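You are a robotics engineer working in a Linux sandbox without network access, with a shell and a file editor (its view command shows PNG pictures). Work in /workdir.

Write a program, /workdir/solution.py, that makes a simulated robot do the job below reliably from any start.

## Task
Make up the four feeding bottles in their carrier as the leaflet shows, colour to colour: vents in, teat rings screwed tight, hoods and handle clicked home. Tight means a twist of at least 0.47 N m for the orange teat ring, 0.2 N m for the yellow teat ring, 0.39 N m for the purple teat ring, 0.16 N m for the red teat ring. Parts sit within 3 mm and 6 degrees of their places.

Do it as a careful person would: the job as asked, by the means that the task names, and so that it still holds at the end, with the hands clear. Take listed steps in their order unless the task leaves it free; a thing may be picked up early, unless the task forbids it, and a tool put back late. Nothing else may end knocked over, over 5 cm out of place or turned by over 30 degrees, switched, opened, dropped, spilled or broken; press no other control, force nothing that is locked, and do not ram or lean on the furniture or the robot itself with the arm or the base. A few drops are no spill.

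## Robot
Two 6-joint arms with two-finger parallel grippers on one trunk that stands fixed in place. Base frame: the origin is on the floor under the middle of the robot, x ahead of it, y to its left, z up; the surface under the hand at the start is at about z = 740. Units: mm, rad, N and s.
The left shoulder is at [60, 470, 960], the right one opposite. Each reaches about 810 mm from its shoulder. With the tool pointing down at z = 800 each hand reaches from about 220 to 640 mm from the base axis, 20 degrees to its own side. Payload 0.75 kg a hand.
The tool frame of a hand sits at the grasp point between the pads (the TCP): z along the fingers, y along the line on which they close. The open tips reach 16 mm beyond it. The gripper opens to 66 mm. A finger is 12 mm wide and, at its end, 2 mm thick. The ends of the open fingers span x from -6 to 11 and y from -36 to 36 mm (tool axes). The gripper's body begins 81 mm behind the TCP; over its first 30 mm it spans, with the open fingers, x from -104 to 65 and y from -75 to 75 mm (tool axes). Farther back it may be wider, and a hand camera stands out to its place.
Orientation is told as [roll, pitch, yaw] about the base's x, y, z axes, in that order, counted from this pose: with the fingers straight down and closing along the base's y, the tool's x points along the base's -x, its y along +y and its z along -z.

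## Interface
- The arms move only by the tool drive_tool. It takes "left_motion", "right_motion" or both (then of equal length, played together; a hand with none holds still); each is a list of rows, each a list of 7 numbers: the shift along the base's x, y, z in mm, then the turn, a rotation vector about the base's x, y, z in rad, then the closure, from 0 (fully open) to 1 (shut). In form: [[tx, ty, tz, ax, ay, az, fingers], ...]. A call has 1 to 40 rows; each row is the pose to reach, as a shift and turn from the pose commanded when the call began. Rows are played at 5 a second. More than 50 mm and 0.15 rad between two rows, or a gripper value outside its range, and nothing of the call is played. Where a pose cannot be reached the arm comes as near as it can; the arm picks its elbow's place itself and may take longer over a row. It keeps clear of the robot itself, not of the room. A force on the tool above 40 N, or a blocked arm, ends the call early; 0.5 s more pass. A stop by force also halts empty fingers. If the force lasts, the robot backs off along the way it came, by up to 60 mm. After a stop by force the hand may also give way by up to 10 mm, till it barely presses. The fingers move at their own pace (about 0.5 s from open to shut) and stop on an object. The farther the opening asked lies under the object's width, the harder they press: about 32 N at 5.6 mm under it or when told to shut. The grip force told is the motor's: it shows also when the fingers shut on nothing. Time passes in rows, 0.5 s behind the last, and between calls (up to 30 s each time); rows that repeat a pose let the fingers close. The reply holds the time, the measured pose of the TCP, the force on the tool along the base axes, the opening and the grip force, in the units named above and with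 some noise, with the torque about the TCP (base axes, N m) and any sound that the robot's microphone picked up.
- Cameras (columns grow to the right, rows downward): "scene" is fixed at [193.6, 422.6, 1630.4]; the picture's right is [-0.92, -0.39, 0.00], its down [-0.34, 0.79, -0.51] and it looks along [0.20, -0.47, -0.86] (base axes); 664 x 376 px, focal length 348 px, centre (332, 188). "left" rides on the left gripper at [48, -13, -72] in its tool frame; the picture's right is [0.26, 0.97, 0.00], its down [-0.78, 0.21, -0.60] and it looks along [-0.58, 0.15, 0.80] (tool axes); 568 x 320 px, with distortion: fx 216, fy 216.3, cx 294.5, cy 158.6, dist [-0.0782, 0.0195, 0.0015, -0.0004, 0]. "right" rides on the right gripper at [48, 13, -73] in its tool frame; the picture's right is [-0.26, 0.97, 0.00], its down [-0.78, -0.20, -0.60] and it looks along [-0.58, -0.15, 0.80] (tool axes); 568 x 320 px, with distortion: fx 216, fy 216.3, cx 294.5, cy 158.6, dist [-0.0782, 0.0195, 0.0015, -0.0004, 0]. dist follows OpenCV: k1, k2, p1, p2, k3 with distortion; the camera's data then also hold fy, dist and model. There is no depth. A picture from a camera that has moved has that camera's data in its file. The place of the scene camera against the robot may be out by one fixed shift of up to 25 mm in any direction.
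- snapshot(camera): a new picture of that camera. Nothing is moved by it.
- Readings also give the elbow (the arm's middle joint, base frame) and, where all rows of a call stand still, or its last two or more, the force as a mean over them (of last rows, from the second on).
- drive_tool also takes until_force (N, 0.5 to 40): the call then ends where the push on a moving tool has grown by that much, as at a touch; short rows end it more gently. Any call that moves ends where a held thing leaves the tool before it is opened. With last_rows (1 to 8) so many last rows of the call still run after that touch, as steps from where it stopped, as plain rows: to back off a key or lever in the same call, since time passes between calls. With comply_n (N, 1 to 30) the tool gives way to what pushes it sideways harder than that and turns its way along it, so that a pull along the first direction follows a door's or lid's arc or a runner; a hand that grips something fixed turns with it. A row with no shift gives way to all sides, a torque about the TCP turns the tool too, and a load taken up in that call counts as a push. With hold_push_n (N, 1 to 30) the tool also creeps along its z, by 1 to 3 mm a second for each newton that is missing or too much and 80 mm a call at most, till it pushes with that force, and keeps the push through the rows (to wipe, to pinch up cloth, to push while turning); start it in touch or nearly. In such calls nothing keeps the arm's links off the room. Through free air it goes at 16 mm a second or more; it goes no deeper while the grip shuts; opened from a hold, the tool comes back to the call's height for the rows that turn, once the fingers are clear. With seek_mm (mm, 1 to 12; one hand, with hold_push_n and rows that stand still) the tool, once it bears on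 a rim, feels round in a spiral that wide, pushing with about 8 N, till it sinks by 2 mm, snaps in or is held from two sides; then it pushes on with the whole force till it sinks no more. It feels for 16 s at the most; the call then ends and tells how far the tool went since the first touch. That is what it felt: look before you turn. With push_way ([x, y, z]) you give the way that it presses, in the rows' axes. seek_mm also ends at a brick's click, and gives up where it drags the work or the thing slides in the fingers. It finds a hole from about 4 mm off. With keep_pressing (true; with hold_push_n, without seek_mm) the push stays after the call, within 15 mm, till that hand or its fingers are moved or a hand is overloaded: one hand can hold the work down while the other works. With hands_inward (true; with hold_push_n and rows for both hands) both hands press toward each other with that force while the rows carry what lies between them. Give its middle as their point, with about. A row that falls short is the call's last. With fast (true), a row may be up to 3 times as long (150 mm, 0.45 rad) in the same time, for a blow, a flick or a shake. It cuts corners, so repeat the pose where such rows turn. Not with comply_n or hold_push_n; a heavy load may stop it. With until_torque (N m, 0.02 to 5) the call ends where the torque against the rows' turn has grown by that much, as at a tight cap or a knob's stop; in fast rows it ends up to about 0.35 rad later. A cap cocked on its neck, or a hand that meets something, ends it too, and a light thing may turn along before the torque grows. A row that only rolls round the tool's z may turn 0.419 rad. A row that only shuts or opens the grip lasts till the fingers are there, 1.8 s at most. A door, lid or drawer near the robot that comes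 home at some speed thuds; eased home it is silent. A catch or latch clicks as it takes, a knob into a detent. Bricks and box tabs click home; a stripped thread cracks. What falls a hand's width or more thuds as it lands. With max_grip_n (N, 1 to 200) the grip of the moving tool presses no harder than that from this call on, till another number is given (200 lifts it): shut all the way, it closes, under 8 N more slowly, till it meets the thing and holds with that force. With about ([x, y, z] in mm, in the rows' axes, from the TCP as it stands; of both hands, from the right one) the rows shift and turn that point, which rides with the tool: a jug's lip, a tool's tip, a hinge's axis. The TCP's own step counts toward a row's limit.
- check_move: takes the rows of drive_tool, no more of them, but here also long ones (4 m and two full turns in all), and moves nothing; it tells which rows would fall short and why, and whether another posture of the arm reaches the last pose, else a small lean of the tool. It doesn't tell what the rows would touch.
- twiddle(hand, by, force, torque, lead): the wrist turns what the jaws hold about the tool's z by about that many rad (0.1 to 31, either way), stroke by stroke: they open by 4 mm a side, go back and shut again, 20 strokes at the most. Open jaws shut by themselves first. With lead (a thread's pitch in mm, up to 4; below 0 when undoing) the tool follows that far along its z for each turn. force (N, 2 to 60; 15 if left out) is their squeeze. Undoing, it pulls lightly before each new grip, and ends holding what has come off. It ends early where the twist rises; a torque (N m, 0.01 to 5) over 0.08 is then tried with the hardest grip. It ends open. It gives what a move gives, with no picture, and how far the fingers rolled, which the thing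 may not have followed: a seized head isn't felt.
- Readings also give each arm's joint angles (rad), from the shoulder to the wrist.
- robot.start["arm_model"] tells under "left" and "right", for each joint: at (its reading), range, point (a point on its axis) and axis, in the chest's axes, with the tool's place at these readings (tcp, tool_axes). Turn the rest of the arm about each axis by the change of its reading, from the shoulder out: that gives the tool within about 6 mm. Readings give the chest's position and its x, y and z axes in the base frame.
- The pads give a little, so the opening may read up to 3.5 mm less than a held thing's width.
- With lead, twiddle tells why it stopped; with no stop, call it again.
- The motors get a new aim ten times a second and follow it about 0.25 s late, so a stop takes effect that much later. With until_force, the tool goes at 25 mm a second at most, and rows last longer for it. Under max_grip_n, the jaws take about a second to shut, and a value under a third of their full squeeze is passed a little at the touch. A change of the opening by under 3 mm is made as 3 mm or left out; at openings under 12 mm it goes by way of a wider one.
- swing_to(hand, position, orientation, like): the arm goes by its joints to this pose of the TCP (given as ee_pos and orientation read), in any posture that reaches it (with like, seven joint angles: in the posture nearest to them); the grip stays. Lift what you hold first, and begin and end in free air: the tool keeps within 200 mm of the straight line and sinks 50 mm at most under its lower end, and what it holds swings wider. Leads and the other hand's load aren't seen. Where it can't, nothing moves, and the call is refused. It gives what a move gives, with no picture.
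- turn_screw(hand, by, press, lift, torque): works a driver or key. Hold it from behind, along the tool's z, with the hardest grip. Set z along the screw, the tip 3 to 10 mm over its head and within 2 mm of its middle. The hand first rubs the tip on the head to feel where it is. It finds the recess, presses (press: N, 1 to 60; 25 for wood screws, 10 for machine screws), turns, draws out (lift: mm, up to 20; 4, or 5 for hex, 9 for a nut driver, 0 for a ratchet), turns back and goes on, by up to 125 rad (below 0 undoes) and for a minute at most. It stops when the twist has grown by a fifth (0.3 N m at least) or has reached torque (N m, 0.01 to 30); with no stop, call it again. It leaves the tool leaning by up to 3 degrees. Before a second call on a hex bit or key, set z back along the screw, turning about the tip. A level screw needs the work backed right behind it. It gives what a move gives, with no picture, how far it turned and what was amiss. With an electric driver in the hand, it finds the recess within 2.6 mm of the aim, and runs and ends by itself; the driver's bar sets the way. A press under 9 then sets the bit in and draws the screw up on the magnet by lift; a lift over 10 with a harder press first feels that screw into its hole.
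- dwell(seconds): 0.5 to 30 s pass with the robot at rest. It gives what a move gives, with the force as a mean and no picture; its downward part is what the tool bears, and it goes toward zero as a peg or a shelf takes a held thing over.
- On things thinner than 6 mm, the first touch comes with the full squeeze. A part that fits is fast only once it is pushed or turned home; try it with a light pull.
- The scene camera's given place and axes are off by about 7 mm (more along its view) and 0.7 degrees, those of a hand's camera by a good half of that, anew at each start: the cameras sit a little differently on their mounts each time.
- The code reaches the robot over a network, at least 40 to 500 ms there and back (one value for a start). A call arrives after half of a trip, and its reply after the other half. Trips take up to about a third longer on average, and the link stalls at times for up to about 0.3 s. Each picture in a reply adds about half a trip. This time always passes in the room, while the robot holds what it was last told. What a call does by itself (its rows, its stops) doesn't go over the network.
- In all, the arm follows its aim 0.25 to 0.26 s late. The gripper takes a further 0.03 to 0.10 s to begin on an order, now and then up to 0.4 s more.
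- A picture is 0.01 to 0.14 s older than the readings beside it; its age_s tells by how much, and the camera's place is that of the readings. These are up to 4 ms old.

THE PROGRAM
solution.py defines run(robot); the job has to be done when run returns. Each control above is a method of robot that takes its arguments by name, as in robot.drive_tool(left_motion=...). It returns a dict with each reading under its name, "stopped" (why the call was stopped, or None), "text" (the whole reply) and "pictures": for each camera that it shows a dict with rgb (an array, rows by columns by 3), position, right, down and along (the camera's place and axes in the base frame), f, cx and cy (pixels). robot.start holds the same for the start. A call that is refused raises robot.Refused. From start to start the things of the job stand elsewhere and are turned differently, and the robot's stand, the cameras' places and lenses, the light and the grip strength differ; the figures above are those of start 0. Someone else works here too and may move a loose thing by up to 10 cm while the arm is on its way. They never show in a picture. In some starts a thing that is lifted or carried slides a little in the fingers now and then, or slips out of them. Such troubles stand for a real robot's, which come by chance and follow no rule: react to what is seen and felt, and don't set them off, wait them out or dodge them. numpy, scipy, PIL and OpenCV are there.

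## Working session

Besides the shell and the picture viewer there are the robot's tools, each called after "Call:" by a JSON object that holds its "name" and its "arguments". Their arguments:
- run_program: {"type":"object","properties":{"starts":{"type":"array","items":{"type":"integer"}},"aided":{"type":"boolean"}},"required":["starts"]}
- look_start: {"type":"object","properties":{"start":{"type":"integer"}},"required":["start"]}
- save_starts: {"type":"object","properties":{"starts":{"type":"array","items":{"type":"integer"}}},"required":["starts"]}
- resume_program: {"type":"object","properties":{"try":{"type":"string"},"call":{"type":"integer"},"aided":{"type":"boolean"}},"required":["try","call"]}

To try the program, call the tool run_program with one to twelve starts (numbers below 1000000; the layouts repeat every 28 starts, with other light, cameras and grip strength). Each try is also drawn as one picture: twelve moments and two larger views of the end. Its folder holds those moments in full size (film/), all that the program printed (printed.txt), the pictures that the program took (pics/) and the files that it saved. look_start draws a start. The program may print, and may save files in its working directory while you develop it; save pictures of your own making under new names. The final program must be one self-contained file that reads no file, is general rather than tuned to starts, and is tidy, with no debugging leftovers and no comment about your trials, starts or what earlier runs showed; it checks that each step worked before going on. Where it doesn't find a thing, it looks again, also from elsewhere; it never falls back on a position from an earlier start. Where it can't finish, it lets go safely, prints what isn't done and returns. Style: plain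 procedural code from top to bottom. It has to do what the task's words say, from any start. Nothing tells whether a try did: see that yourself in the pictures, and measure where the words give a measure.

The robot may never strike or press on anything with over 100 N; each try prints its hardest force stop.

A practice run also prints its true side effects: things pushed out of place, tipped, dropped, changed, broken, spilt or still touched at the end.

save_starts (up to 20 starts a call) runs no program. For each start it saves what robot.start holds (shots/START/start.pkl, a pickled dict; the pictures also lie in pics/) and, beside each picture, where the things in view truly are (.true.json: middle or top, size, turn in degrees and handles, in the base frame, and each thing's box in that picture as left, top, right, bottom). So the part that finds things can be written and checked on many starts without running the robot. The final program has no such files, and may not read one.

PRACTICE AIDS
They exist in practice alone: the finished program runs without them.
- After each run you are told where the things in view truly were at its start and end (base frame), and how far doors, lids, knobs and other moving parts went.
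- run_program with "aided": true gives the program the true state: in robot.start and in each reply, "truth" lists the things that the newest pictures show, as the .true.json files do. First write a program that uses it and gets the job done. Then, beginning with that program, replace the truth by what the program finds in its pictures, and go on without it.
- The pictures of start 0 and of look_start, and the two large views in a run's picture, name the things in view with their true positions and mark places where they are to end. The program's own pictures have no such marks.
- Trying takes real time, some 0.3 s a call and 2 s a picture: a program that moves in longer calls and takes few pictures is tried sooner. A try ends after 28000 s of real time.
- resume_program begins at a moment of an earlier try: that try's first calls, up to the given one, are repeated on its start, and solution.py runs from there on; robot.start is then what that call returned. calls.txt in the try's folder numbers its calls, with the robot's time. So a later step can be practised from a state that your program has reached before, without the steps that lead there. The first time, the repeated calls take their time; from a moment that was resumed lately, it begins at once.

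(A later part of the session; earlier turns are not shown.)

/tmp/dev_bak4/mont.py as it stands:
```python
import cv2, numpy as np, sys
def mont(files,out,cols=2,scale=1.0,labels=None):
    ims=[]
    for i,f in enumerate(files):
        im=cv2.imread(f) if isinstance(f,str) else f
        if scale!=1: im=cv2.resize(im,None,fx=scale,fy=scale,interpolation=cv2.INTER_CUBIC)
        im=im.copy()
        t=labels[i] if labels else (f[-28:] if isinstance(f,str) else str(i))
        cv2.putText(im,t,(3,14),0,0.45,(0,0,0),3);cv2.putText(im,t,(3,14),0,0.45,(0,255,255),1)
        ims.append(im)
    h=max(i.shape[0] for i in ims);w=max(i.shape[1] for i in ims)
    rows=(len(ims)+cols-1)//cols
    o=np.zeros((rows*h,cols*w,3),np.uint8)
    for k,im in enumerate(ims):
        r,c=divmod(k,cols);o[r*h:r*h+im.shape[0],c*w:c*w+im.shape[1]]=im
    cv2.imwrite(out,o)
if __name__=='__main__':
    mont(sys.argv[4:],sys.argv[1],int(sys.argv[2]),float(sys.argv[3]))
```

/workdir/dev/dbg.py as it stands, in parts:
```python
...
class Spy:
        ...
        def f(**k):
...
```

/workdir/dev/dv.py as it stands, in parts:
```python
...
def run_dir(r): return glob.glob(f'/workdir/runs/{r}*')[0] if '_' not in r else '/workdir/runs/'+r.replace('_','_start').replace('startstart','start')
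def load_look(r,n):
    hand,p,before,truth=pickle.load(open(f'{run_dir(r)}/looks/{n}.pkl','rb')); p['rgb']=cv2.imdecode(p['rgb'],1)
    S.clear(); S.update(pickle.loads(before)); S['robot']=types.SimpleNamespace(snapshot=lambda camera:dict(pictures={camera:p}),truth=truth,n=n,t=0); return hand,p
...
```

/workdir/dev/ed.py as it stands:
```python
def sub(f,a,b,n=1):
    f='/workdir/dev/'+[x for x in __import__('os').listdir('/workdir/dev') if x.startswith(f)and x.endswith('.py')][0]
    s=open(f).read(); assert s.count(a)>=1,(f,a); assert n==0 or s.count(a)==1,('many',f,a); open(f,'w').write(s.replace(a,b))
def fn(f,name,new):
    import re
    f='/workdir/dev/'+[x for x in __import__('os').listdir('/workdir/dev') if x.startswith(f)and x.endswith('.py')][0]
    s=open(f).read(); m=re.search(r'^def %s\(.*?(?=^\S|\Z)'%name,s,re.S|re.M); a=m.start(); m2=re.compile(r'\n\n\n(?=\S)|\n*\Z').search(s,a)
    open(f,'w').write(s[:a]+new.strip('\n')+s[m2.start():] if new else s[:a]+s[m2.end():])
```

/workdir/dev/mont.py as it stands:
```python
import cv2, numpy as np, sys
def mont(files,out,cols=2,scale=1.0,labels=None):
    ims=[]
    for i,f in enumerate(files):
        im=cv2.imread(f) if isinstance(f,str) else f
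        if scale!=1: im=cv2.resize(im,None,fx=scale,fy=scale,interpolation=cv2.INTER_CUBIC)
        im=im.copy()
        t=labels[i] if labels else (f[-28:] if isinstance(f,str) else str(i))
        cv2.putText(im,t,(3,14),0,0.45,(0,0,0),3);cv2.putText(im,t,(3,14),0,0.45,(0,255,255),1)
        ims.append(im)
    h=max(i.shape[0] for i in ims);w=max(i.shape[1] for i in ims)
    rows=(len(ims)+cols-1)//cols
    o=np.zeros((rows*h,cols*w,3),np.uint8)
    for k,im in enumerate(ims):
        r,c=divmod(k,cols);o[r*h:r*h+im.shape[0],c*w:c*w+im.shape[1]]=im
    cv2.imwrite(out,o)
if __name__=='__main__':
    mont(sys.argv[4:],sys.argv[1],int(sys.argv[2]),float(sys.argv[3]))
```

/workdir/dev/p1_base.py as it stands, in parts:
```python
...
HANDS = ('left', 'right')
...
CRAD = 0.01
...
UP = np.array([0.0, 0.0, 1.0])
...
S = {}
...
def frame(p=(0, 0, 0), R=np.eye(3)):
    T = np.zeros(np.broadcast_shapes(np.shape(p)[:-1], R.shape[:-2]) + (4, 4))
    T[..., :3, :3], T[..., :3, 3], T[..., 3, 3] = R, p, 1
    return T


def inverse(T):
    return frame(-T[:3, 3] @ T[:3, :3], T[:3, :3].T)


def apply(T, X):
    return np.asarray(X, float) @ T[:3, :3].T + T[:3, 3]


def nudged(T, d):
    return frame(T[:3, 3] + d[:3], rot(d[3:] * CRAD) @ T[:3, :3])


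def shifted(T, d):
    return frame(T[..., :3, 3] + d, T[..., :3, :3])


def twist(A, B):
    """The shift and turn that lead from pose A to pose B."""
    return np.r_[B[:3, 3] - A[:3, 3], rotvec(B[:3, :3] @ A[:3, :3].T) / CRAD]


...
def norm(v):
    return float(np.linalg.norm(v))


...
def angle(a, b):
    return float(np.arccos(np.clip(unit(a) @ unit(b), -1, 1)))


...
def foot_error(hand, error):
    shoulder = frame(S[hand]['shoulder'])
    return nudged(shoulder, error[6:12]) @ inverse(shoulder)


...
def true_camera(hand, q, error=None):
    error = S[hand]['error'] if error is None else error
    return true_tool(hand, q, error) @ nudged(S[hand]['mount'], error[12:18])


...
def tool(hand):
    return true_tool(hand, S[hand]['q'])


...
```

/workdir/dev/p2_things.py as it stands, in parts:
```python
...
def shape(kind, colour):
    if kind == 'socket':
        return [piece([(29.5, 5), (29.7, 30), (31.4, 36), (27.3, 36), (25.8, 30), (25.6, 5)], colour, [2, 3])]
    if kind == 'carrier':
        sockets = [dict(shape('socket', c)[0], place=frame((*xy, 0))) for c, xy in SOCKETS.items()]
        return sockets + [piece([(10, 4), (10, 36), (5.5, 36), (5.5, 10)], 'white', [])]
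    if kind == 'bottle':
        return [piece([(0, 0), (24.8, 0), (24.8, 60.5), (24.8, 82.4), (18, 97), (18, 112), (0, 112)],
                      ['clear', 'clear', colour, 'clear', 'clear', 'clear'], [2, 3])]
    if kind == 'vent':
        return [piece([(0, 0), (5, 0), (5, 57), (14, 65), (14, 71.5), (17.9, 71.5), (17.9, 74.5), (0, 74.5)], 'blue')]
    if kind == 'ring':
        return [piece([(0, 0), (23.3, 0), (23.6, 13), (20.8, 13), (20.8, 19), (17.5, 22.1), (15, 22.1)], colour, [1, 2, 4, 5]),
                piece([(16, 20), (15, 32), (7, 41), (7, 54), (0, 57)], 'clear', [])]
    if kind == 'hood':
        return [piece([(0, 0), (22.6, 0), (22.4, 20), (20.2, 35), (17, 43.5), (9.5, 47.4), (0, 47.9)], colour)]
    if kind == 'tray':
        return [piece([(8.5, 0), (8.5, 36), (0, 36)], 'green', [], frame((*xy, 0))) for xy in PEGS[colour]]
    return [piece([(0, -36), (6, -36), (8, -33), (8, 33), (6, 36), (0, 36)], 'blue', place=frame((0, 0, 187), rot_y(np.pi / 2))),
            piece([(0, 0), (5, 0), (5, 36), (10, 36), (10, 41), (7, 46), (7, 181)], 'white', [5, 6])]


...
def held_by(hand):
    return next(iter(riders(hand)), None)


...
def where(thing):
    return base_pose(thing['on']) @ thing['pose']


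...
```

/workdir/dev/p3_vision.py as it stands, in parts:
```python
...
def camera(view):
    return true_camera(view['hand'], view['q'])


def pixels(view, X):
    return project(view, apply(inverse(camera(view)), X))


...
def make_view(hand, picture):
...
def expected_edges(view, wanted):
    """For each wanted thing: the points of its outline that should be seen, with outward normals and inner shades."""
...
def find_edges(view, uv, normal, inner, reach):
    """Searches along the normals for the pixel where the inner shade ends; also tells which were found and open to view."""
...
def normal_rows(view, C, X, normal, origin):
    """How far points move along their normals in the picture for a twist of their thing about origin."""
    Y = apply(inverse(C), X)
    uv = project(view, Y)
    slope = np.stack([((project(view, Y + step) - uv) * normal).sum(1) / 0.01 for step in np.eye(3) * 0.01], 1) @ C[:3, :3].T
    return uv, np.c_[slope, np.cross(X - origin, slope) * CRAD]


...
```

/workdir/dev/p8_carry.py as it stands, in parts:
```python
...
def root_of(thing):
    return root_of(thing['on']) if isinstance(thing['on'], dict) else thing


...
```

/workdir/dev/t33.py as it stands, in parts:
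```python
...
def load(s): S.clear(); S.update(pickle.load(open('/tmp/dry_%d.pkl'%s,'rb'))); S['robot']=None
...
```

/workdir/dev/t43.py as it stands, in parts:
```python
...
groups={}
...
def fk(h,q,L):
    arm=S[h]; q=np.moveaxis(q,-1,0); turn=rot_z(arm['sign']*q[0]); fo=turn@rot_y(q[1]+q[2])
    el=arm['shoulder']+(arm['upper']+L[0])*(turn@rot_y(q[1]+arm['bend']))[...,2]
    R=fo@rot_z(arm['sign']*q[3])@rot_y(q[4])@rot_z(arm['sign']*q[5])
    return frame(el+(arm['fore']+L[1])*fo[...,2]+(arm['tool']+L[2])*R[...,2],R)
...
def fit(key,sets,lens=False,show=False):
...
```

```bash
cd /workdir/dev; cat > t44.py <<'E'
exec(open('/workdir/dev/t43.py').read().split("if __name__")[0])
for r,n in (('026_0',252),('026_22',250),('026_25',249)):
    x,E,rr,q,D=fit((r,'left'),(),0,True)
    print(r,'batch',x[:18])
    for d,e,w in zip(D,E,rr):
        if d['q'][4]<0 or norm(w)>5: print('  ',d['n'],d['k'],d['held'],d['q'],e,'%.1f'%norm(w))
    load_look(r,n); h='left'; print('filt',S[h]['error'][:12],S[h]['error'][18:]); v=held_by(h)
    M=foot_error(h,x[:12])@fk(h,S[h]['q']+x[:6]*CRAD,np.zeros(3))@nudged(np.eye(4),x[12:18])
    u=[u['centre'] for u in S['robot'].truth if 'vent' in u['name'] and u['centre'][2]>850]
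    print('  filter-batch',twist(M,tool(h)),'vent filt',apply(where(v),UP*37.2),'batch',apply(M@v['pose'],UP*37.2),'true',u, 'inhand',apply(v['pose'],UP*73),v['pose'][:3,2])
E
python3 t44.py
```

```text
026_0 batch [ 0.9   0.48  0.35 -2.78 -3.75  2.88 -5.72 -1.22 -0.51  0.28 -0.87 -0.05  0.75  0.4  -0.49  0.14 -0.3  -0.  ]
   170 5 None [ 0.33  0.42  2.02  0.53  0.64 -1.52] [ 8.81  4.3  -4.49  0.56  0.15  1.54] 6.0
   248 3 vent [ 1.04  0.57  1.56  1.49 -0.63 -1.26] [-2.31 -2.14 -4.57 -1.21  2.06 -0.53] 5.0
   253 2 vent [ 1.05  0.57  1.6   1.39 -0.63 -1.17] [-1.65 -2.66 -6.04 -1.83  1.65 -0.74] 5.6
   291 2 vent [ 1.04  0.57  1.62  1.34 -0.65 -1.12] [-1.8  -2.51 -5.87 -1.66  1.55 -0.43] 5.4
   321 2 vent [ 1.05  0.57  1.6   1.38 -0.63 -1.16] [-2.2  -3.03 -6.15 -1.8   1.64 -0.48] 5.6
   422 2 vent [ 0.81  0.53  1.81 -0.17 -0.59  0.12] [-0.63 -0.58 -2.34 -0.62  0.28 -0.67] 3.1
   432 2 vent [ 0.8   0.51  1.83 -0.19 -0.54  0.14] [-3.03 -1.57 -0.49 -1.54  2.12 -1.22] 4.1
   440 7 None [ 0.79  0.53  2.07 -0.14 -0.79  0.07] [ 1.11 -0.04 -0.54 -0.08 -0.83 -0.19] 3.1
   469 4 None [ 0.77  0.78  2.28 -0.32 -1.44 -0.  ] [ 0.73 -0.22 -2.38  0.53 -0.35 -0.21] 3.3
   472 3 None [ 0.8   0.82  2.14 -0.3  -1.32  0.04] [-0.46 -0.52  0.26 -0.52 -0.15 -0.29] 1.8
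   478 3 bottle [ 0.82  0.75  2.1  -0.29 -1.22  0.06] [-0.12 -1.1  -3.98  1.26  0.21  0.22] 3.5
   493 3 bottle [ 1.15  1.08  1.18  0.66 -0.74 -0.48] [-0.11  0.36 -1.27  1.38 -0.09 -0.04] 2.0
   533 3 bottle [ 0.89  0.78  2.06 -0.14 -1.21  0.03] [ 1.19 -2.43 -4.31  0.92 -0.16  0.71] 3.7
   541 4 None [ 0.84  0.82  2.24 -0.18 -1.44 -0.  ] [ 0.46 -0.32 -0.46 -0.16 -0.98 -0.63] 2.4
   600 2 None [ 1.07  0.94  1.66 -0.24 -0.99  0.12] [ 0.27  0.37  2.14 -0.59 -2.3  -0.12] 3.8
   625 2 bottle [ 1.1   1.08  1.07  0.74 -0.66 -0.59] [-1.1  -0.64 -1.11  0.52  0.87 -0.59] 2.4
   657 3 bottle [ 1.08  1.07  1.27  0.2  -0.74 -0.14] [ 1.23 -0.92  0.17 -0.39 -0.52  0.39] 1.9
   665 4 None [ 1.1   1.01  1.55  0.21 -0.98 -0.11] [ 0.29 -0.75  1.08 -0.76 -1.27 -0.18] 3.8
   711 5 None [ 0.45  1.02  1.44 -0.91 -1.05  0.5 ] [ 0.67  0.77 -0.82  0.38 -0.59 -0.53] 3.0
   715 4 None [ 0.51  1.08  1.29 -0.9  -0.96  0.56] [-0.18  0.24  0.04  0.1  -0.16  0.37] 1.3
   720 4 bottle [ 0.54  1.02  1.25 -0.95 -0.89  0.65] [-1.04 -1.68  2.16 -0.4   0.1  -0.24] 3.8
   736 2 bottle [ 1.16  1.07  1.21  0.65 -0.76 -0.46] [ 1.64 -0.67  0.3   0.6  -0.2   1.65] 2.5
   771 5 bottle [ 0.56  1.01  1.3  -0.82 -0.85  0.58] [-0.84 -0.32  0.07 -0.16 -0.17  0.48] 1.7
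   776 5 bottle [ 0.56  1.04  1.27 -0.78 -0.9   0.56] [-0.56  0.17 -0.05 -0.07 -0.33  0.61] 1.8
   792 5 None [ 0.48  1.05  1.48 -0.75 -1.11  0.42] [ 0.87  0.82 -1.38  0.15 -0.33 -0.75] 3.9
   795 7 None [ 1.04  0.85  1.89  0.56 -1.15 -0.2 ] [ 0.31 -0.4  -0.7  -0.47  0.14 -0.2 ] 1.8
   798 5 None [ 0.99  0.9   1.74  0.52 -1.04 -0.24] [ 0.26  0.33  0.02 -0.02 -0.9  -0.78] 2.7
   804 3 bottle [ 0.97  0.82  1.69  0.54 -0.93 -0.3 ] [-0.77 -0.23  0.22 -0.15  1.49  0.41] 2.1
   820 3 bottle [ 1.15  1.09  1.17  0.66 -0.74 -0.49] [ 0.32 -0.09  1.08 -0.74  0.49  0.19] 1.2
   859 3 bottle [ 0.95  0.84  1.67  0.53 -0.92 -0.31] [-0.08 -0.46  0.2  -0.84  0.91 -0.55] 2.8
   873 7 None [ 1.02  0.86  1.89  0.53 -1.12 -0.21] [ 0.53 -0.1  -0.03 -0.27 -0.49 -0.41] 2.0
filt [ 1.19  1.21 -0.22 -2.99 -3.74  3.   -0.91 -0.7   1.16  0.13 -0.97 -0.08] [ 0.52 -0.24 -0.19 -0.09  0.24  0.05]
  filter-batch [ 4.06 -2.72  0.74  0.29  0.31 -0.14] vent filt [470.46  -1.69 902.32] batch [466.52   0.93 901.62] true [[458.0, 4.0, 899.0]] inhand [-1.89  0.63 11.64] [-0.94  0.11 -0.33]
026_22 batch [-1.88  0.8   0.65  6.08 -0.79 -1.8  -0.28  2.19  0.95 -0.4  -1.07  0.1  -0.41  0.77 -0.76  0.13 -0.03  0.  ]
   187 4 vent [ 0.54  0.72  0.89 -0.04  1.18 -0.06] [ 4.62  0.99 -2.65  0.17 -2.79  0.3 ] 5.0
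   213 2 vent [ 0.89  0.47  1.93  0.49 -0.74 -0.34] [-2.24  0.92  2.16  0.16  2.02 -1.04] 3.0
   218 2 vent [ 0.88  0.47  1.91  0.54 -0.65 -0.39] [-2.38  1.78  0.56  1.1   2.05 -1.19] 3.7
   227 6 None [ 0.95  0.52  2.12  0.47 -0.9  -0.23] [-0.14  0.65  1.78 -0.1   0.07 -0.59] 2.9
   297 9 None [ 0.68  0.45  2.41  0.02 -1.1   0.03] [ 0.28  0.77 -0.21  0.46 -0.1  -0.18] 1.3
   325 5 None [ 0.87  0.81  2.23 -0.17 -1.44  0.03] [ 0.31 -0.79 -0.58 -0.43 -0.15  0.04] 1.6
   328 4 None [ 0.88  0.84  2.08 -0.17 -1.31  0.05] [-0.32  0.02  1.02 -0.05  0.06  0.14] 1.9
   334 2 bottle [ 0.88  0.77  2.05 -0.17 -1.2   0.06] [-0.18 -0.6   0.03 -0.25 -0.13 -0.01] 1.0
   381 2 bottle [ 0.85  0.78  2.03 -0.28 -1.22  0.1 ] [ 0.95 -0.77  0.67  0.32  0.07  0.91] 2.0
   388 4 None [ 0.79  0.84  2.2  -0.33 -1.46  0.05] [ 0.6   1.31 -1.18  1.59 -1.   -0.15] 3.6
   428 4 None [ 0.11  1.07  1.31 -1.52 -1.39  0.76] [ 0.17  0.98 -0.8   1.02 -0.47  0.29] 2.8
   432 3 None [ 0.19  1.11  1.25 -1.46 -1.33  0.79] [-0.76 -0.1   0.99  0.58 -0.48 -0.13] 2.6
   438 3 bottle [ 0.23  1.03  1.27 -1.46 -1.29  0.86] [-0.1   1.77 -2.61  0.48  0.09  0.45] 2.1
   504 3 bottle [ 0.23  1.01  1.29 -1.44 -1.29  0.81] [ 0.28  2.01 -2.45  0.58  0.11  0.09] 2.0
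   509 3 bottle [ 0.23  1.05  1.24 -1.44 -1.3   0.82] [-0.02  0.16 -1.31 -0.08 -0.38 -0.09] 1.6
   518 5 None [ 0.12  1.11  1.29 -1.49 -1.39  0.75] [ 0.04  0.24 -0.08  0.43 -0.3  -0.26] 1.5
   522 7 None [ 1.22  1.11  1.22  1.49 -1.47 -0.78] [-0.07  0.08 -1.09  0.06  0.04  0.12] 1.9
   526 6 None [ 1.14  1.11  1.21  1.42 -1.41 -0.78] [-0.01  0.36 -0.09  0.36 -0.14  0.11] 1.1
   532 5 bottle [ 1.09  1.03  1.24  1.41 -1.37 -0.84] [-0.16 -0.3  -0.31  0.07  0.06  0.17] 1.1
   592 6 bottle [ 1.1   1.03  1.23  1.43 -1.36 -0.85] [-0.14 -0.11  0.01 -0.08  0.19  0.01] 0.5
   597 6 bottle [ 1.09  1.04  1.25  1.39 -1.37 -0.82] [-0.37  0.65 -0.41  0.71  0.28 -0.33] 1.5
   606 8 None [ 1.22  1.12  1.24  1.45 -1.47 -0.76] [ 0.55 -1.13 -0.91 -0.41 -0.26  0.08] 2.7
   609 8 None [ 0.66  0.78  2.29 -0.02 -1.47  0.01] [ 0.18 -1.46 -0.6  -1.06  0.21  0.05] 2.7
   612 5 None [ 0.65  0.81  2.15 -0.03 -1.34  0.02] [ 0.18 -0.32  0.01 -0.62 -0.28 -0.2 ] 1.9
   618 5 bottle [ 0.64  0.68  2.13 -0.03 -1.19  0.02] [-0.78 -1.92  0.2  -1.4   0.84  0.1 ] 3.1
   669 4 bottle [ 0.81  0.73  2.05  0.41 -1.23 -0.13] [-1.58 -1.35 -0.87 -1.    0.49  2.44] 4.0
   683 7 None [ 0.9   0.83  2.19  0.48 -1.46 -0.04] [ 0.66 -0.66 -0.76 -0.6  -0.42 -0.08] 2.2
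filt [-1.43  1.13  0.19  6.09 -0.63 -1.74  3.28  0.35  2.81 -0.23 -1.12  0.09] [ 0.67  0.18 -0.01 -0.05  0.2   0.08]
  filter-batch [ 3.31 -5.26  0.02  0.34  0.15 -0.27] vent filt [499.65 159.94 907.11] batch [496.41 165.11 907.14] true [[491.0, 168.0, 904.0]] inhand [-0.34  1.   15.88] [-0.99 -0.01 -0.15]
026_25 batch [-1.23 -0.9  -0.59  4.24 -2.22  4.58 -6.5   1.79 -1.05 -0.35  1.08  0.07 -0.48  0.92 -0.76  0.15 -0.04 -0.  ]
   207 3 None [ 0.4   0.12  2.78 -0.15 -0.47  0.38] [-1.78 -0.3   4.74  0.79 -0.69  0.87] 2.1
   210 2 None [ 0.4   0.29  2.65 -0.17 -0.47  0.4 ] [-3.56 -0.35 -0.48 -0.24  1.51  0.36] 1.7
   216 2 vent [ 0.41  0.19  2.63 -0.15 -0.4   0.38] [ 0.7   1.94  2.93  1.12 -0.37  0.19] 1.4
   245 2 vent [ 0.97  0.39  2.1   0.02 -0.72 -0.1 ] [-2.03 -0.41  0.32 -0.63  1.63 -1.11] 2.5
   271 2 vent [ 0.97  0.38  2.11  0.04 -0.67 -0.11] [-2.72 -1.13 -0.47 -1.12  1.95 -1.36] 3.8
   301 3 vent [ 0.97  0.38  2.1   0.04 -0.62 -0.1 ] [-2.   -1.2  -0.24 -1.    1.91 -0.88] 3.6
   411 2 vent [ 0.97  0.4   2.11  0.02 -0.77 -0.1 ] [-1.14  0.87  0.25  0.25  0.54 -0.59] 0.7
   495 2 vent [ 0.98  0.38  2.11  0.03 -0.72 -0.1 ] [-1.51 -0.91 -0.24 -0.53  0.74 -0.22] 1.3
   527 2 vent [ 0.98  0.4   2.12  0.02 -0.78 -0.1 ] [-2.41 -1.32 -1.04 -0.81  1.2  -0.73] 2.4
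   567 2 vent [ 0.97  0.41  2.1   0.02 -0.75 -0.11] [-1.82 -0.81 -0.74 -0.36  1.13 -0.55] 2.0
   572 2 vent [ 0.98  0.42  2.13  0.03 -0.81 -0.11] [-3.56 -0.27  0.28 -0.68  2.04 -1.24] 3.1
   585 2 vent [ 0.98  0.38  2.13  0.04 -0.74 -0.12] [-2.01 -0.55 -0.81 -0.36  1.01 -0.67] 1.6
   602 2 vent [ 0.99  0.36  2.11  0.04 -0.67 -0.13] [-1.68 -1.19 -0.86 -0.54  0.94 -0.05] 2.0
   620 2 vent [ 0.98  0.36  2.1   0.05 -0.62 -0.12] [-4.09  0.06  0.18 -0.25  2.29 -1.54] 3.7
   637 2 vent [ 1.04  0.35  2.08  0.29 -0.59 -0.29] [-4.37 -0.68  0.38 -0.64  2.32 -1.49] 3.6
   667 2 vent [ 1.09  0.35  2.05  0.52 -0.59 -0.45] [-3.45  0.55 -0.58  0.41  1.9  -1.16] 3.0
   779 3 None [ 0.67  0.81  2.41 -0.59 -1.57 -0.09] [ 0.39  0.07 -0.98 -0.13 -0.42 -0.47] 1.9
   783 3 None [ 0.74  0.81  2.3  -0.52 -1.47 -0.04] [ 0.16 -0.14 -0.06 -0.38 -0.69 -0.82] 3.9
   787 3 bottle [ 0.77  0.71  2.28 -0.5  -1.35  0.01] [ 0.77  0.86 -0.6   0.69 -0.38  0.66] 1.2
   801 3 bottle [ 1.35  1.06  1.15  1.05 -0.96 -0.85] [ 0.02 -0.91 -2.31  1.45 -0.12 -0.47] 3.1
   851 3 bottle [ 1.34  1.04  1.17  1.09 -0.94 -0.87] [ 0.81 -1.1  -1.95  1.16 -0.36  0.36] 2.7
   855 3 bottle [ 0.6   0.77  2.05 -1.16 -1.29  0.24] [ 0.24  0.18 -1.66  0.93  0.01  0.04] 1.2
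   863 4 None [ 0.43  0.81  2.1  -1.3  -1.4   0.18] [ 0.54  0.06 -1.38  0.28 -0.4  -0.11] 2.3
   916 2 None [ 0.95  0.94  1.68  1.69 -1.6  -0.56] [ 0.53  0.34  1.29  0.78 -2.48 -0.15] 2.4
   1043 2 None [ 0.46  0.67  2.56  0.15 -1.48  0.01] [-0.36  0.36  0.9   1.28 -1.65  0.24] 2.7
   1078 6 None [ 0.58  0.86  1.93 -0.69 -1.22  0.16] [ 0.31 -0.13  0.7  -0.03 -0.74  0.5 ] 2.8
   1082 6 None [ 0.63  0.9   1.79 -0.66 -1.12  0.21] [ 0.52  0.67  0.39  0.39 -0.62  0.05] 2.2
   1088 3 bottle [ 0.66  0.8   1.76 -0.67 -1.01  0.28] [-2.97  1.06  1.26  1.26  4.31 -0.57] 4.2
   1105 2 bottle [ 1.35  1.06  1.15  1.05 -0.97 -0.84] [-0.85  0.86  1.16 -0.28  0.57 -1.39] 3.1
   1142 3 bottle [ 0.61  0.87  1.64 -0.92 -1.04  0.41] [-0.57  0.1   1.86  0.54 -0.11  0.26] 2.1
   1151 6 None [ 0.51  0.91  1.77 -0.97 -1.21  0.31] [ 0.55  0.32 -0.68 -0.03 -0.53  0.35] 2.3
   1154 5 None [ 0.92  0.79  2.21 -0.14 -1.37 -0.04] [ 0.24  0.04 -0.63 -0.16 -0.5   0.04] 1.7
   1158 5 None [ 0.92  0.83  2.07 -0.14 -1.25 -0.03] [ 0.52 -0.08 -0.47 -0.23 -0.65 -0.11] 1.9
   1164 3 bottle [ 0.92  0.71  2.03 -0.14 -1.1  -0.02] [-0.44 -0.02 -0.31  0.    0.3   0.04] 1.2
   1211 3 bottle [ 0.93  0.69  2.02 -0.13 -1.01 -0.01] [ 0.24  0.11  0.19 -0.1  -0.33 -0.11] 1.0
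   1221 3 bottle [ 0.92  0.72  2.02 -0.14 -1.08 -0.01] [-0.35  0.2  -0.27 -0.25  0.2  -0.34] 1.5
   1230 6 None [ 0.9   0.78  2.21 -0.16 -1.33 -0.03] [ 0.65  0.04 -1.71  0.07 -0.63  0.01] 3.4
filt [-0.62 -0.23 -1.38  4.28 -2.14  4.54 -2.44  1.24  2.36 -0.16  1.23  0.02] [ 0.49  0.14 -0.13 -0.15  0.19 -0.13]
  filter-batch [ 1.95 -5.04  0.22  0.3   0.32 -0.32] vent filt [382.97  14.28 903.07] batch [381.16  19.25 902.91] true [[377.0, 24.0, 899.0]] inhand [-3.9   0.43 14.2 ] [-0.98 -0.   -0.18]
```

```bash
cd /workdir/dev; cat > t45.py <<'E'
exec(open('/workdir/dev/t43.py').read().split("if __name__")[0])
TRUE={'bottle':('banded',56),'ring':('teat ring',28.5),'hood':('hood',24),'vent':('vent',37.2),'handle':('handle',97)}
cal={k:fit(k,(),0,True)[0] for k in groups if len(groups[k])>30}
items=[]
for r in sorted({k[0] for k in cal}):
  ns=sorted(int(f.split('/')[-1][:-4]) for f in glob.glob(run_dir(r)+'/looks/*.pkl'))
  load_look(r,ns[-1]); mounts={h:S[h]['error'][12:18].copy() for h in HANDS}; prev={}
  for n in ns:
    hand,p,before,truth=pickle.load(open(f'{run_dir(r)}/looks/{n}.pkl','rb'))
    if (r,hand) not in cal: continue
    S.clear(); S.update(pickle.loads(before)); q=S[hand]['q']
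    if hand in prev and norm(prev[hand]-q)<0.03: continue
    prev[hand]=q; x=cal[r,hand]; err=np.r_[x[:12],mounts[hand],x[12:18]]; C=true_camera(hand,q,err)
    for i,t in enumerate(S['things']):
        if t['kind'] not in TRUE or root_of(t)['on'] in HANDS or t['lost']: continue
        key,h=TRUE[t['kind']]; T=where(t); c=apply(T,(0,0,h))
        cand=[u for u in truth if key in u['name'] and (t['colour'] is None or t['colour'] in u['name'])]
        if not cand: continue
        u=min(cand,key=lambda u:norm(c-u['centre']))
        if u['tilt']>0 or norm(c-u['centre'])>25 or T[2,2]<.99: continue
        top=apply(T,(0,0,t['bulk'][-1,2]*(.7 if t['kind']=='bottle' else .3 if t['kind']=='ring' else 1))); d=norm(top-C[:3,3])
        if d<420 and angle(top-C[:3,3],C[:3,2])<1.0: items.append(dict(r=r,n=n,i=i,kind=t['kind'],col=t['colour'],d=d,err=err,u=u,on=t['on']['kind'] if t['on'] else None))
pickle.dump(items,open('/tmp/items.pkl','wb'))
for k in TRUE:
    I=[i for i in items if i['kind']==k]; print(k,np.histogram([i['d'] for i in I],[0,100,130,160,200,300,420])[0],sorted({(i['on'],i['u']['centre'][2],*i['u']['foot_top_z']) for i in I},key=str),I[0]['u']['size'])
E
python3 t45.py
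```

```text
bottle [  1  34 156 380 798 374] [('carrier', 802.0, 746.0, 858.0), (None, 796.0, 740.0, 852.0), (None, 800.0, 744.0, 856.0)] [52.0, 50.0, 112.0]
ring [  0  32 117 198 373 492] [('bottle', 868.0, 839.0, 896.0), ('bottle', 868.0, 840.0, 897.0), ('bottle', 872.0, 844.0, 901.0), ('bottle', 874.0, 845.0, 902.0), ('bottle', 874.0, 846.0, 903.0), ('bottle', 876.0, 847.0, 904.0), (None, 772.0, 744.0, 801.0)] [49.0, 48.0, 57.0]
hood [ 19  41  74  94 296 442] [('ring', 883.0, 859.0, 907.0), ('ring', 884.0, 860.0, 908.0), ('ring', 885.0, 861.0, 909.0), (None, 764.0, 740.0, 788.0), (None, 768.0, 744.0, 792.0)] [49.0, 48.0, 48.0]
vent [  5  66 197 360 447 209] [('bottle', 819.0, 782.0, 856.0), ('bottle', 823.0, 786.0, 860.0), ('bottle', 825.0, 788.0, 862.0), (None, 781.0, 744.0, 818.0)] [36.0, 36.0, 74.0]
handle [ 0  0  0  1  2 25] [(None, 841.0, 744.0, 938.0)] [72.0, 20.0, 194.0]
```

```bash
cd /workdir/dev; cat > t46.py <<'E'
exec(open('/workdir/dev/dv.py').read())
kind=sys.argv[1]; items=[i for i in pickle.load(open('/tmp/items.pkl','rb')) if i['kind']==kind]
H={'bottle':56,'ring':28.5,'hood':24,'vent':37.2,'handle':97}[kind]
rng=np.random.default_rng(0); items.sort(key=lambda i:i['d'])
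near=[i for i in items if i['d']<200]; far=[i for i in items if i['d']>=200]
if kind=='vent':
    a=[i for i in items if i['on'] is None]; b=[i for i in items if i['on']]; items=a[:70]+a[70::6]+b[:60:2]+b[60::25]
else: items=near[:60]+near[60::max(1,len(near)//40)]+far[::max(1,len(far)//40)]
print(len(items))
profile=shape(kind,'red')[0]['profile'].copy(); start=profile.copy(); views={}
cache=[]
for it in items:
    hand,p=load_look(it['r'],it['n']); S[hand]['error']=it['err'].copy(); v=make_view(hand,p); v['image']=v['image'].astype(np.float16); v['maps']=v['maps'].astype(np.float16)
    t=S['things'][it['i']]; T=where(t); z=T[2,3] if abs(T[2,3]+H-it['u']['centre'][2])<.9 else it['u']['centre'][2]-H
    if it['on'] is None: z=it['u']['foot_top_z'][0]
    D=np.r_[it['u']['centre'][:2],z]-T[:3,3]; ps={id(o):shifted(where(o),D*(1,1,0)) for o in S['things']}
    for o in S['things']:
        if root_of(o)['on'] not in HANDS: o['new']=ps[id(o)]
    for o in S['things']:
        if 'new' in o: o['on'],o['pose']=None,o['new']
    t['pose']=frame(np.r_[it['u']['centre'][:2],z]); S[hand].pop('rays',None)
    cache.append((it,v,dict(S),t,np.zeros(6)))
prior=np.array([.9,.9,.7,.3,.3,.01]); n=len(profile); bias=0
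for rounds,reach in enumerate((5,4,3,3,2)):
    A=np.zeros((2*n+1,2*n+1)); g=np.zeros(2*n+1); keep=[]; R=[]
    for it,v,st,t,x in cache:
        S.clear(); S.update(st); t['pieces'][0]['profile']=profile; v=dict(v,image=v['image'].astype(np.float32),maps=v['maps'].astype(np.float32))
        E=expected_edges(v,[t])
        if not E: continue
        _,pts,nor,inner=E[0]; T=where(t); C=camera(v); uv=pixels(v,apply(T,pts)); f,good,free=find_edges(v,uv,nor,inner,reach)
        if good.sum()<8: continue
        pts,nor,f=pts[good],nor[good],f[good]; uv,J=normal_rows(v,C,apply(T,pts),nor,T[:3,3]); res=((uv-f)*nor).sum(1)+bias
        rz=np.c_[np.hypot(pts[:,0],pts[:,1]),pts[:,2]]; a,d=profile[:-1],np.diff(profile,axis=0); s=np.clip(((rz[:,None]-a)*d).sum(-1)/(d*d).sum(1),0,1); k=np.linalg.norm(a+s[...,None]*d-rz[:,None],axis=-1).argmin(1); s=s[np.arange(len(k)),k]
        rad=(J[:,:3]*(pts*(1,1,0)/rz[:,:1]@T[:3,:3].T)).sum(1); K=np.zeros((len(k),2*n+1)); i=np.arange(len(k))
        K[i,2*k]+=rad*(1-s); K[i,2*k+2]+=rad*s; K[i,2*k+1]+=J[:,2]*(1-s); K[i,2*k+3]+=J[:,2]*s; K[:,-1]=1
        w=1/(.5**2+res**2*(.5/(.35*reach))**2*2)*min(1,40/len(res))
        Hx=np.linalg.inv(J.T@(J*w[:,None])+np.diag(1/prior**2)); B=J.T@(K*w[:,None]); gx=J.T@(w*res)+x/prior**2
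        A+=K.T@(K*w[:,None])-B.T@Hx@B; g+=K.T@(w*res)-B.T@Hx@gx; keep.append((t,x,Hx,B,gx)); R.append((it['d'],np.mean(np.abs(res)<1)*good.sum()/(free.sum()+3),np.median(np.abs(res))))
    pr=np.r_[np.where(start.ravel()==0,1e4,1/1.5**2),1/.3**2]; A+=np.diag(pr); g+=pr*np.r_[(profile-start).ravel(),bias]
    dx=-np.linalg.solve(A,g)*(rounds>0); profile=profile+dx[:-1].reshape(-1,2); bias+=dx[-1]
    for t,x,Hx,B,gx in keep: d=-Hx@(gx+B@dx); x+=d; t['pose']=nudged(t['pose'],d)
    R=np.array(R); print(reach,len(keep),'bias %.2f'%bias,'near',R[R[:,0]<160].mean(0),'far',R[R[:,0]>=160].mean(0),'x',np.mean([k[1] for k in keep],0))
print(np.c_[start,profile,np.sqrt(np.diag(np.linalg.inv(A)))[:-1].reshape(-1,2)])
E
(python3 t46.py vent > /tmp/a1; python3 t46.py ring >> /tmp/a1) 2>&1 & (python3 t46.py hood > /tmp/a2; python3 t46.py bottle >> /tmp/a2) 2>&1; wait; cat /tmp/a1 /tmp/a2
```

```text
152
5 81 bias 0.00 near [130.16   0.6    0.67] far [248.01   0.65   0.59] x [ 0.19 -0.15 -0.33  0.02 -0.05 -0.  ]
4 81 bias -0.07 near [130.16   0.78   0.22] far [248.01   0.76   0.25] x [ 0.11 -0.18  0.    0.02 -0.02 -0.  ]
3 82 bias -0.12 near [130.16   0.82   0.15] far [247.75   0.78   0.2 ] x [ 0.12 -0.18  0.    0.02 -0.01 -0.  ]
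3 83 bias -0.15 near [129.86   0.81   0.15] far [247.75   0.79   0.18] x [ 0.12 -0.18  0.    0.02 -0.01 -0.  ]
2 83 bias -0.13 near [129.86   0.82   0.15] far [247.75   0.81   0.18] x [ 0.12 -0.16  0.    0.02 -0.01 -0.  ]
[[ 0.    0.    0.    0.    0.01  0.01]
 [ 5.    0.    4.6   0.    0.23  0.01]
 [ 5.   57.    4.82 59.15  0.07  0.52]
 [14.   65.   13.47 63.61  0.07  0.15]
 [14.   71.5  13.18 71.5   0.66  1.5 ]
 [17.9  71.5  17.48 70.61  0.04  0.12]
 [17.9  74.5  17.78 74.67  0.04  0.11]
 [ 0.   74.5   0.   74.5   0.01  1.5 ]]
138
5 97 bias 0.00 near [128.34   0.66   0.73] far [237.3    0.68   0.54] x [-0.14 -0.05  0.18 -0.02  0.03  0.  ]
4 97 bias -0.10 near [128.34   0.82   0.34] far [237.3    0.79   0.25] x [ 0.18  0.04  0.28 -0.    0.01  0.  ]
3 98 bias -0.14 near [128.34   0.88   0.22] far [239.97   0.81   0.17] x [ 0.23  0.07  0.34 -0.01  0.01 -0.  ]
3 99 bias -0.18 near [128.34   0.89   0.21] far [238.95   0.82   0.18] x [ 0.26  0.09  0.36 -0.01  0.01 -0.  ]
2 98 bias -0.16 near [128.34   0.91   0.19] far [239.97   0.83   0.16] x [ 0.28  0.11  0.36 -0.01  0.01 -0.  ]
[[ 0.    0.    0.    0.    0.01  0.01]
 [23.3   0.   24.28  0.01  0.05  0.01]
 [23.6  13.   23.88 12.23  0.04  0.06]
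 [20.8  13.   20.8  13.    1.5   1.5 ]
 [20.8  19.   20.53 18.75  0.06  0.09]
 [17.5  22.1  19.93 19.4   0.19  0.17]
 [15.   22.1  15.   22.1   1.5   1.5 ]]
135
5 113 bias 0.00 near [115.93   0.46   0.98] far [259.94   0.66   0.49] x [-0.16  0.04  0.38  0.    0.03 -0.  ]
4 113 bias -0.01 near [115.93   0.7    0.45] far [259.94   0.75   0.29] x [-0.05  0.11 -0.11  0.    0.04 -0.  ]
3 112 bias -0.00 near [115.34   0.75   0.37] far [259.94   0.77   0.25] x [-0.01  0.13 -0.11  0.    0.03  0.  ]
3 112 bias -0.01 near [115.34   0.76   0.36] far [259.94   0.77   0.23] x [-0.    0.13 -0.11 -0.    0.03 -0.  ]
2 112 bias -0.02 near [115.34   0.78   0.28] far [259.94   0.78   0.19] x [ 0.03  0.14 -0.09 -0.    0.02  0.  ]
[[ 0.    0.   -0.   -0.    0.01  0.01]
 [22.6   0.   22.82 -0.    0.06  0.01]
 [22.4  20.   22.65 22.44  0.05  0.18]
 [20.2  35.   20.03 36.85  0.05  0.15]
 [17.   43.5  17.49 43.24  0.05  0.09]
 [ 9.5  47.4  12.97 46.68  0.21  0.14]
 [ 0.   47.9   0.   48.29  0.01  0.28]]
138
5 98 bias 0.00 near [128.23   0.52   0.87] far [229.74   0.78   0.44] x [-0.02  0.04  0.08  0.02  0.06 -0.  ]
4 98 bias 0.20 near [128.23   0.72   0.36] far [229.74   0.85   0.16] x [ 0.05  0.07 -0.    0.02 -0.   -0.  ]
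3 98 bias 0.20 near [128.23   0.77   0.23] far [229.74   0.86   0.19] x [ 0.05  0.08 -0.    0.01 -0.01 -0.  ]
3 98 bias 0.22 near [128.23   0.77   0.23] far [229.74   0.86   0.19] x [ 0.05  0.09 -0.    0.01 -0.01  0.  ]
2 98 bias 0.20 near [128.23   0.79   0.21] far [229.74   0.86   0.18] x [ 0.06  0.1  -0.    0.01 -0.02 -0.  ]
[[  0.     0.     0.     0.     0.01   0.01]
 [ 24.8    0.    24.8    0.     1.5    0.01]
 [ 24.8   60.5   25.09  60.59   0.03   0.09]
 [ 24.8   82.4   24.81  81.95   0.03   0.09]
 [ 18.    97.    18.    97.     1.5    1.5 ]
 [ 18.   112.    18.   112.     1.5    1.5 ]
 [  0.   112.     0.   112.     0.01   1.5 ]]
```

```bash
cd /workdir/dev; cp -r /workdir/dev /tmp/dev_bak5; python3 - <<'E'
s=open('t45.py').read()
s=s.replace("if t['kind'] not in TRUE or root_of(t)['on'] in HANDS or t['lost']: continue","if t['kind'] not in TRUE or t['lost'] or (t['kind']=='hood' and t['on'] in HANDS): continue")
s=s.replace("if u['tilt']>0 or norm(c-u['centre'])>25 or T[2,2]<.99: continue","if norm(c-u['centre'])>15 or abs(np.degrees(angle(T[:3,2],UP))-u['tilt'])>8: continue")
s=s.replace("on=t['on']['kind'] if t['on'] else None","on='hand' if root_of(t)['on'] in HANDS else t['on']['kind'] if t['on'] else None,free=u['tilt']>0 or root_of(t)['on'] in HANDS")
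s=s.replace(",sorted({(i['on'],i['u']['centre'][2],*i['u']['foot_top_z']) for i in I},key=str),I[0]['u']['size']",",sum(i['free'] for i in I)")
s=s.replace("(.7 if t['kind']=='bottle'","(.85 if t['kind']=='handle' else .7 if t['kind']=='bottle'")
open('t45.py','w').write(s)
s=open('t46.py').read()
a=s.index("if kind=='vent':"); b=s.index("print(len(items))")
s=s[:a]+'''def some(I,n): return I[::max(1,len(I)//n)]
items=some([i for i in near if i['free']],70)+some([i for i in near if not i['free'] and i['on'] is None],40)+some([i for i in near if not i['free'] and i['on']],25)+some(far,40)
'''+s[b:]
s=s.replace("profile=shape(kind,'red')[0]['profile'].copy()","PI=int(sys.argv[2]) if len(sys.argv)>2 else 0; profile=shape(kind,'red')[PI]['profile'].copy()")
s=s.replace("    t['pose']=frame(np.r_[it['u']['centre'][:2],z]); S[hand].pop('rays',None)","""    t['on']=None; t['pieces']=[shape(kind,t['colour'])[PI]]+shape(kind,t['colour'])[1:]*(kind=='ring'); t['pose']=frame(np.array(it['u']['centre'])-H*T[:3,2],T[:3,:3]) if it['free'] else frame(np.r_[it['u']['centre'][:2],z]); S[hand].pop('rays',None)""")
s=s.replace("uv,J=normal_rows(v,C,apply(T,pts),nor,T[:3,3]);","uv,J=normal_rows(v,C,apply(T,pts),nor,apply(T,UP*H)); prior=np.array([.9,.9,.8,3,3,3]) if it['free'] else np.array([.9,.9,.6,.3,.3,.3]); PL=t['pieces'][0]['place']; pts=apply(inverse(PL),pts); T=T@PL;")
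s=s.replace("K[i,2*k+1]+=J[:,2]*(1-s); K[i,2*k+3]+=J[:,2]*s","ax=J[:,:3]@T[:3,2]; K[i,2*k+1]+=ax*(1-s); K[i,2*k+3]+=ax*s")
s=s.replace("t['pose']=nudged(t['pose'],d)","t['pose']=nudged(t['pose']@frame(UP*H),d)@frame(-UP*H)").replace("1/.3**2]","1/.01**2]").replace("(5,4,3,3,2)","(5,4,4,3,3,2,2)")
open('t46.py','w').write(s)
from ed import *
sub('p2',"[(0, 0), (24.8, 0), (24.8, 60.5), (24.8, 82.4), (18, 97), (18, 112), (0, 112)]","[(0, 0), (25, 0), (25, 60.6), (24.8, 82), (18, 97), (18, 112), (0, 112)]")
sub('p2',"[(0, 0), (5, 0), (5, 57), (14, 65), (14, 71.5), (17.9, 71.5), (17.9, 74.5), (0, 74.5)]","[(0, 0), (4.7, 0), (4.8, 59), (13.4, 63.6), (13.4, 70.8), (17.6, 70.8), (17.7, 74.6), (0, 74.6)]")
sub('p2',"[(0, 0), (23.3, 0), (23.6, 13), (20.8, 13), (20.8, 19), (17.5, 22.1), (15, 22.1)], colour, [1, 2, 4, 5]","[(0, 0), (24.2, 0), (23.9, 12.3), (20.8, 12.5), (20.5, 18.7), (18, 20.6), (15, 21.5)], colour, [1, 2, 4, 5]")
sub('p2',"[(0, 0), (22.6, 0), (22.4, 20), (20.2, 35), (17, 43.5), (9.5, 47.4), (0, 47.9)]","[(0, 0), (22.8, 0), (22.7, 18), (21.8, 28), (20, 37), (17.5, 43.2), (13, 46.7), (7, 47.8), (0, 48)]")
E
python3 t45.py; (python3 t46.py vent > /tmp/a1; python3 t46.py ring >> /tmp/a1;  python3 t46.py handle 0 >> /tmp/a1) 2>&1 & (python3 t46.py hood > /tmp/a2; python3 t46.py bottle >> /tmp/a2; python3 t46.py handle 1 >> /tmp/a2) 2>&1; wait; cat /tmp/a1 /tmp/a2 | grep -v "^[345] "
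```

```text
bottle [ 56 142 208 401 800 395] 260
ring [ 98  62 135 198 373 506] 161
hood [ 19  41  74  94 296 442] 0
vent [130 208 236 403 507 282] 484
handle [ 0  0  0  2  4 26] 0
/workdir/dev/t46.py:41: RuntimeWarning: Mean of empty slice.
  R=np.array(R); print(reach,len(keep),'bias %.2f'%bias,'near',R[R[:,0]<160].mean(0),'far',R[R[:,0]>=160].mean(0),'x',np.mean([k[1] for k in keep],0))
numpy/_core/_methods.py:136: RuntimeWarning: invalid value encountered in divide
  ret = um.true_divide(
/workdir/dev/t46.py:41: RuntimeWarning: Mean of empty slice.
  R=np.array(R); print(reach,len(keep),'bias %.2f'%bias,'near',R[R[:,0]<160].mean(0),'far',R[R[:,0]>=160].mean(0),'x',np.mean([k[1] for k in keep],0))
numpy/_core/_methods.py:136: RuntimeWarning: invalid value encountered in divide
  ret = um.true_divide(
185
2 100 bias 0.00 near [122.56   0.83   0.14] far [216.29   0.81   0.16] x [ 0.18 -0.03  0.09  0.13 -0.09  0.03]
2 100 bias 0.00 near [122.56   0.82   0.14] far [216.29   0.82   0.16] x [ 0.18 -0.01  0.09  0.14 -0.07  0.06]
[[ 0.    0.   -0.    0.    0.01  0.01]
 [ 4.7   0.    4.56  0.    0.04  0.01]
 [ 4.8  59.    4.65 58.47  0.03  0.15]
 [13.4  63.6  13.43 63.55  0.06  0.12]
 [13.4  70.8  13.64 69.06  0.18  0.33]
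 [17.6  70.8  17.42 70.56  0.03  0.11]
 [17.7  74.6  17.68 74.44  0.02  0.1 ]
 [ 0.   74.6   0.   74.6   0.01  1.5 ]]
208
2 171 bias -0.00 near [116.49   0.87   0.12] far [235.52   0.85   0.12] x [ 0.31  0.01  0.41  0.09 -0.33  0.  ]
2 171 bias -0.00 near [116.49   0.87   0.12] far [235.52   0.85   0.13] x [ 0.31  0.01  0.39  0.08 -0.33  0.  ]
[[ 0.    0.    0.    0.    0.01  0.01]
 [24.2   0.   24.15  0.01  0.02  0.01]
 [23.9  12.3  23.77 12.13  0.02  0.06]
 [20.8  12.5  20.8  12.5   1.5   1.5 ]
 [20.5  18.7  20.63 18.37  0.05  0.09]
 [18.   20.6  19.88 19.19  0.19  0.16]
 [15.   21.5  15.   21.5   1.5   1.5 ]]
32
2 7 bias -0.00 near [nan nan nan] far [359.18   0.21   0.43] x [ 0.02  0.05  0.37 -0.01 -0.01  0.  ]
2 7 bias -0.00 near [nan nan nan] far [359.18   0.21   0.41] x [ 0.02  0.05  0.33 -0.   -0.01  0.  ]
[[  0.   -36.     0.   -36.     0.01   1.5 ]
 [  6.   -36.     6.   -36.     1.5    1.5 ]
 [  8.   -33.     2.57 -32.34   0.49   1.49]
 [  8.    33.    10.64  32.68   0.48   1.49]
 [  6.    36.     6.    36.     1.5    1.5 ]
 [  0.    36.     0.    36.     0.01   1.5 ]]
118
2 87 bias -0.00 near [124.79   0.81   0.23] far [245.98   0.82   0.15] x [-0.09  0.13 -0.06 -0.01  0.01 -0.  ]
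2 87 bias -0.00 near [124.79   0.81   0.23] far [245.98   0.81   0.15] x [-0.07  0.14 -0.05 -0.01  0.01  0.  ]
[[ 0.    0.   -0.    0.    0.01  0.01]
 [22.8   0.   22.96 -0.    0.04  0.01]
 [22.7  18.   22.8  20.11  0.03  0.4 ]
 [21.8  28.   22.44 25.54  0.04  0.24]
 [20.   37.   19.61 38.37  0.06  0.19]
 [17.5  43.2  17.69 42.73  0.06  0.11]
 [13.   46.7  14.16 45.95  0.16  0.12]
 [ 7.   47.8   7.81 47.68  0.91  0.19]
 [ 0.   48.    0.   48.11  0.01  0.33]]
195
2 154 bias 0.01 near [124.28   0.82   0.12] far [217.72   0.87   0.08] x [ 0.1  -0.02  0.01 -0.08 -0.46  0.  ]
2 154 bias 0.01 near [124.28   0.82   0.11] far [217.72   0.87   0.08] x [ 0.1  -0.01  0.   -0.08 -0.46  0.  ]
[[  0.     0.     0.     0.     0.01   0.01]
 [ 25.     0.    25.     0.     1.5    0.01]
 [ 25.    60.6   25.04  60.51   0.03   0.09]
 [ 24.8   82.    24.59  82.2    0.03   0.09]
 [ 18.    97.    18.    97.     1.5    1.5 ]
 [ 18.   112.    18.   112.     1.5    1.5 ]
 [  0.   112.     0.   112.     0.01   1.5 ]]
32
2 25 bias 0.01 near [nan nan nan] far [327.35   0.59   0.3 ] x [ 0.24  0.06 -0.01 -0.01 -0.02 -0.  ]
2 25 bias 0.01 near [nan nan nan] far [327.35   0.59   0.3 ] x [ 0.22  0.05 -0.01 -0.01 -0.02 -0.  ]
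[[  0.     0.     0.     0.     0.01   0.01]
 [  5.     0.     5.     0.     1.5    0.01]
 [  5.    36.     5.    36.     1.5    1.5 ]
 [ 10.    36.    10.    36.     1.5    1.5 ]
 [ 10.    41.    10.    41.     1.5    1.5 ]
 [  7.    46.     7.16  46.42   0.05   1.  ]
 [  7.   181.     7.26 179.55   0.06   0.17]]
```

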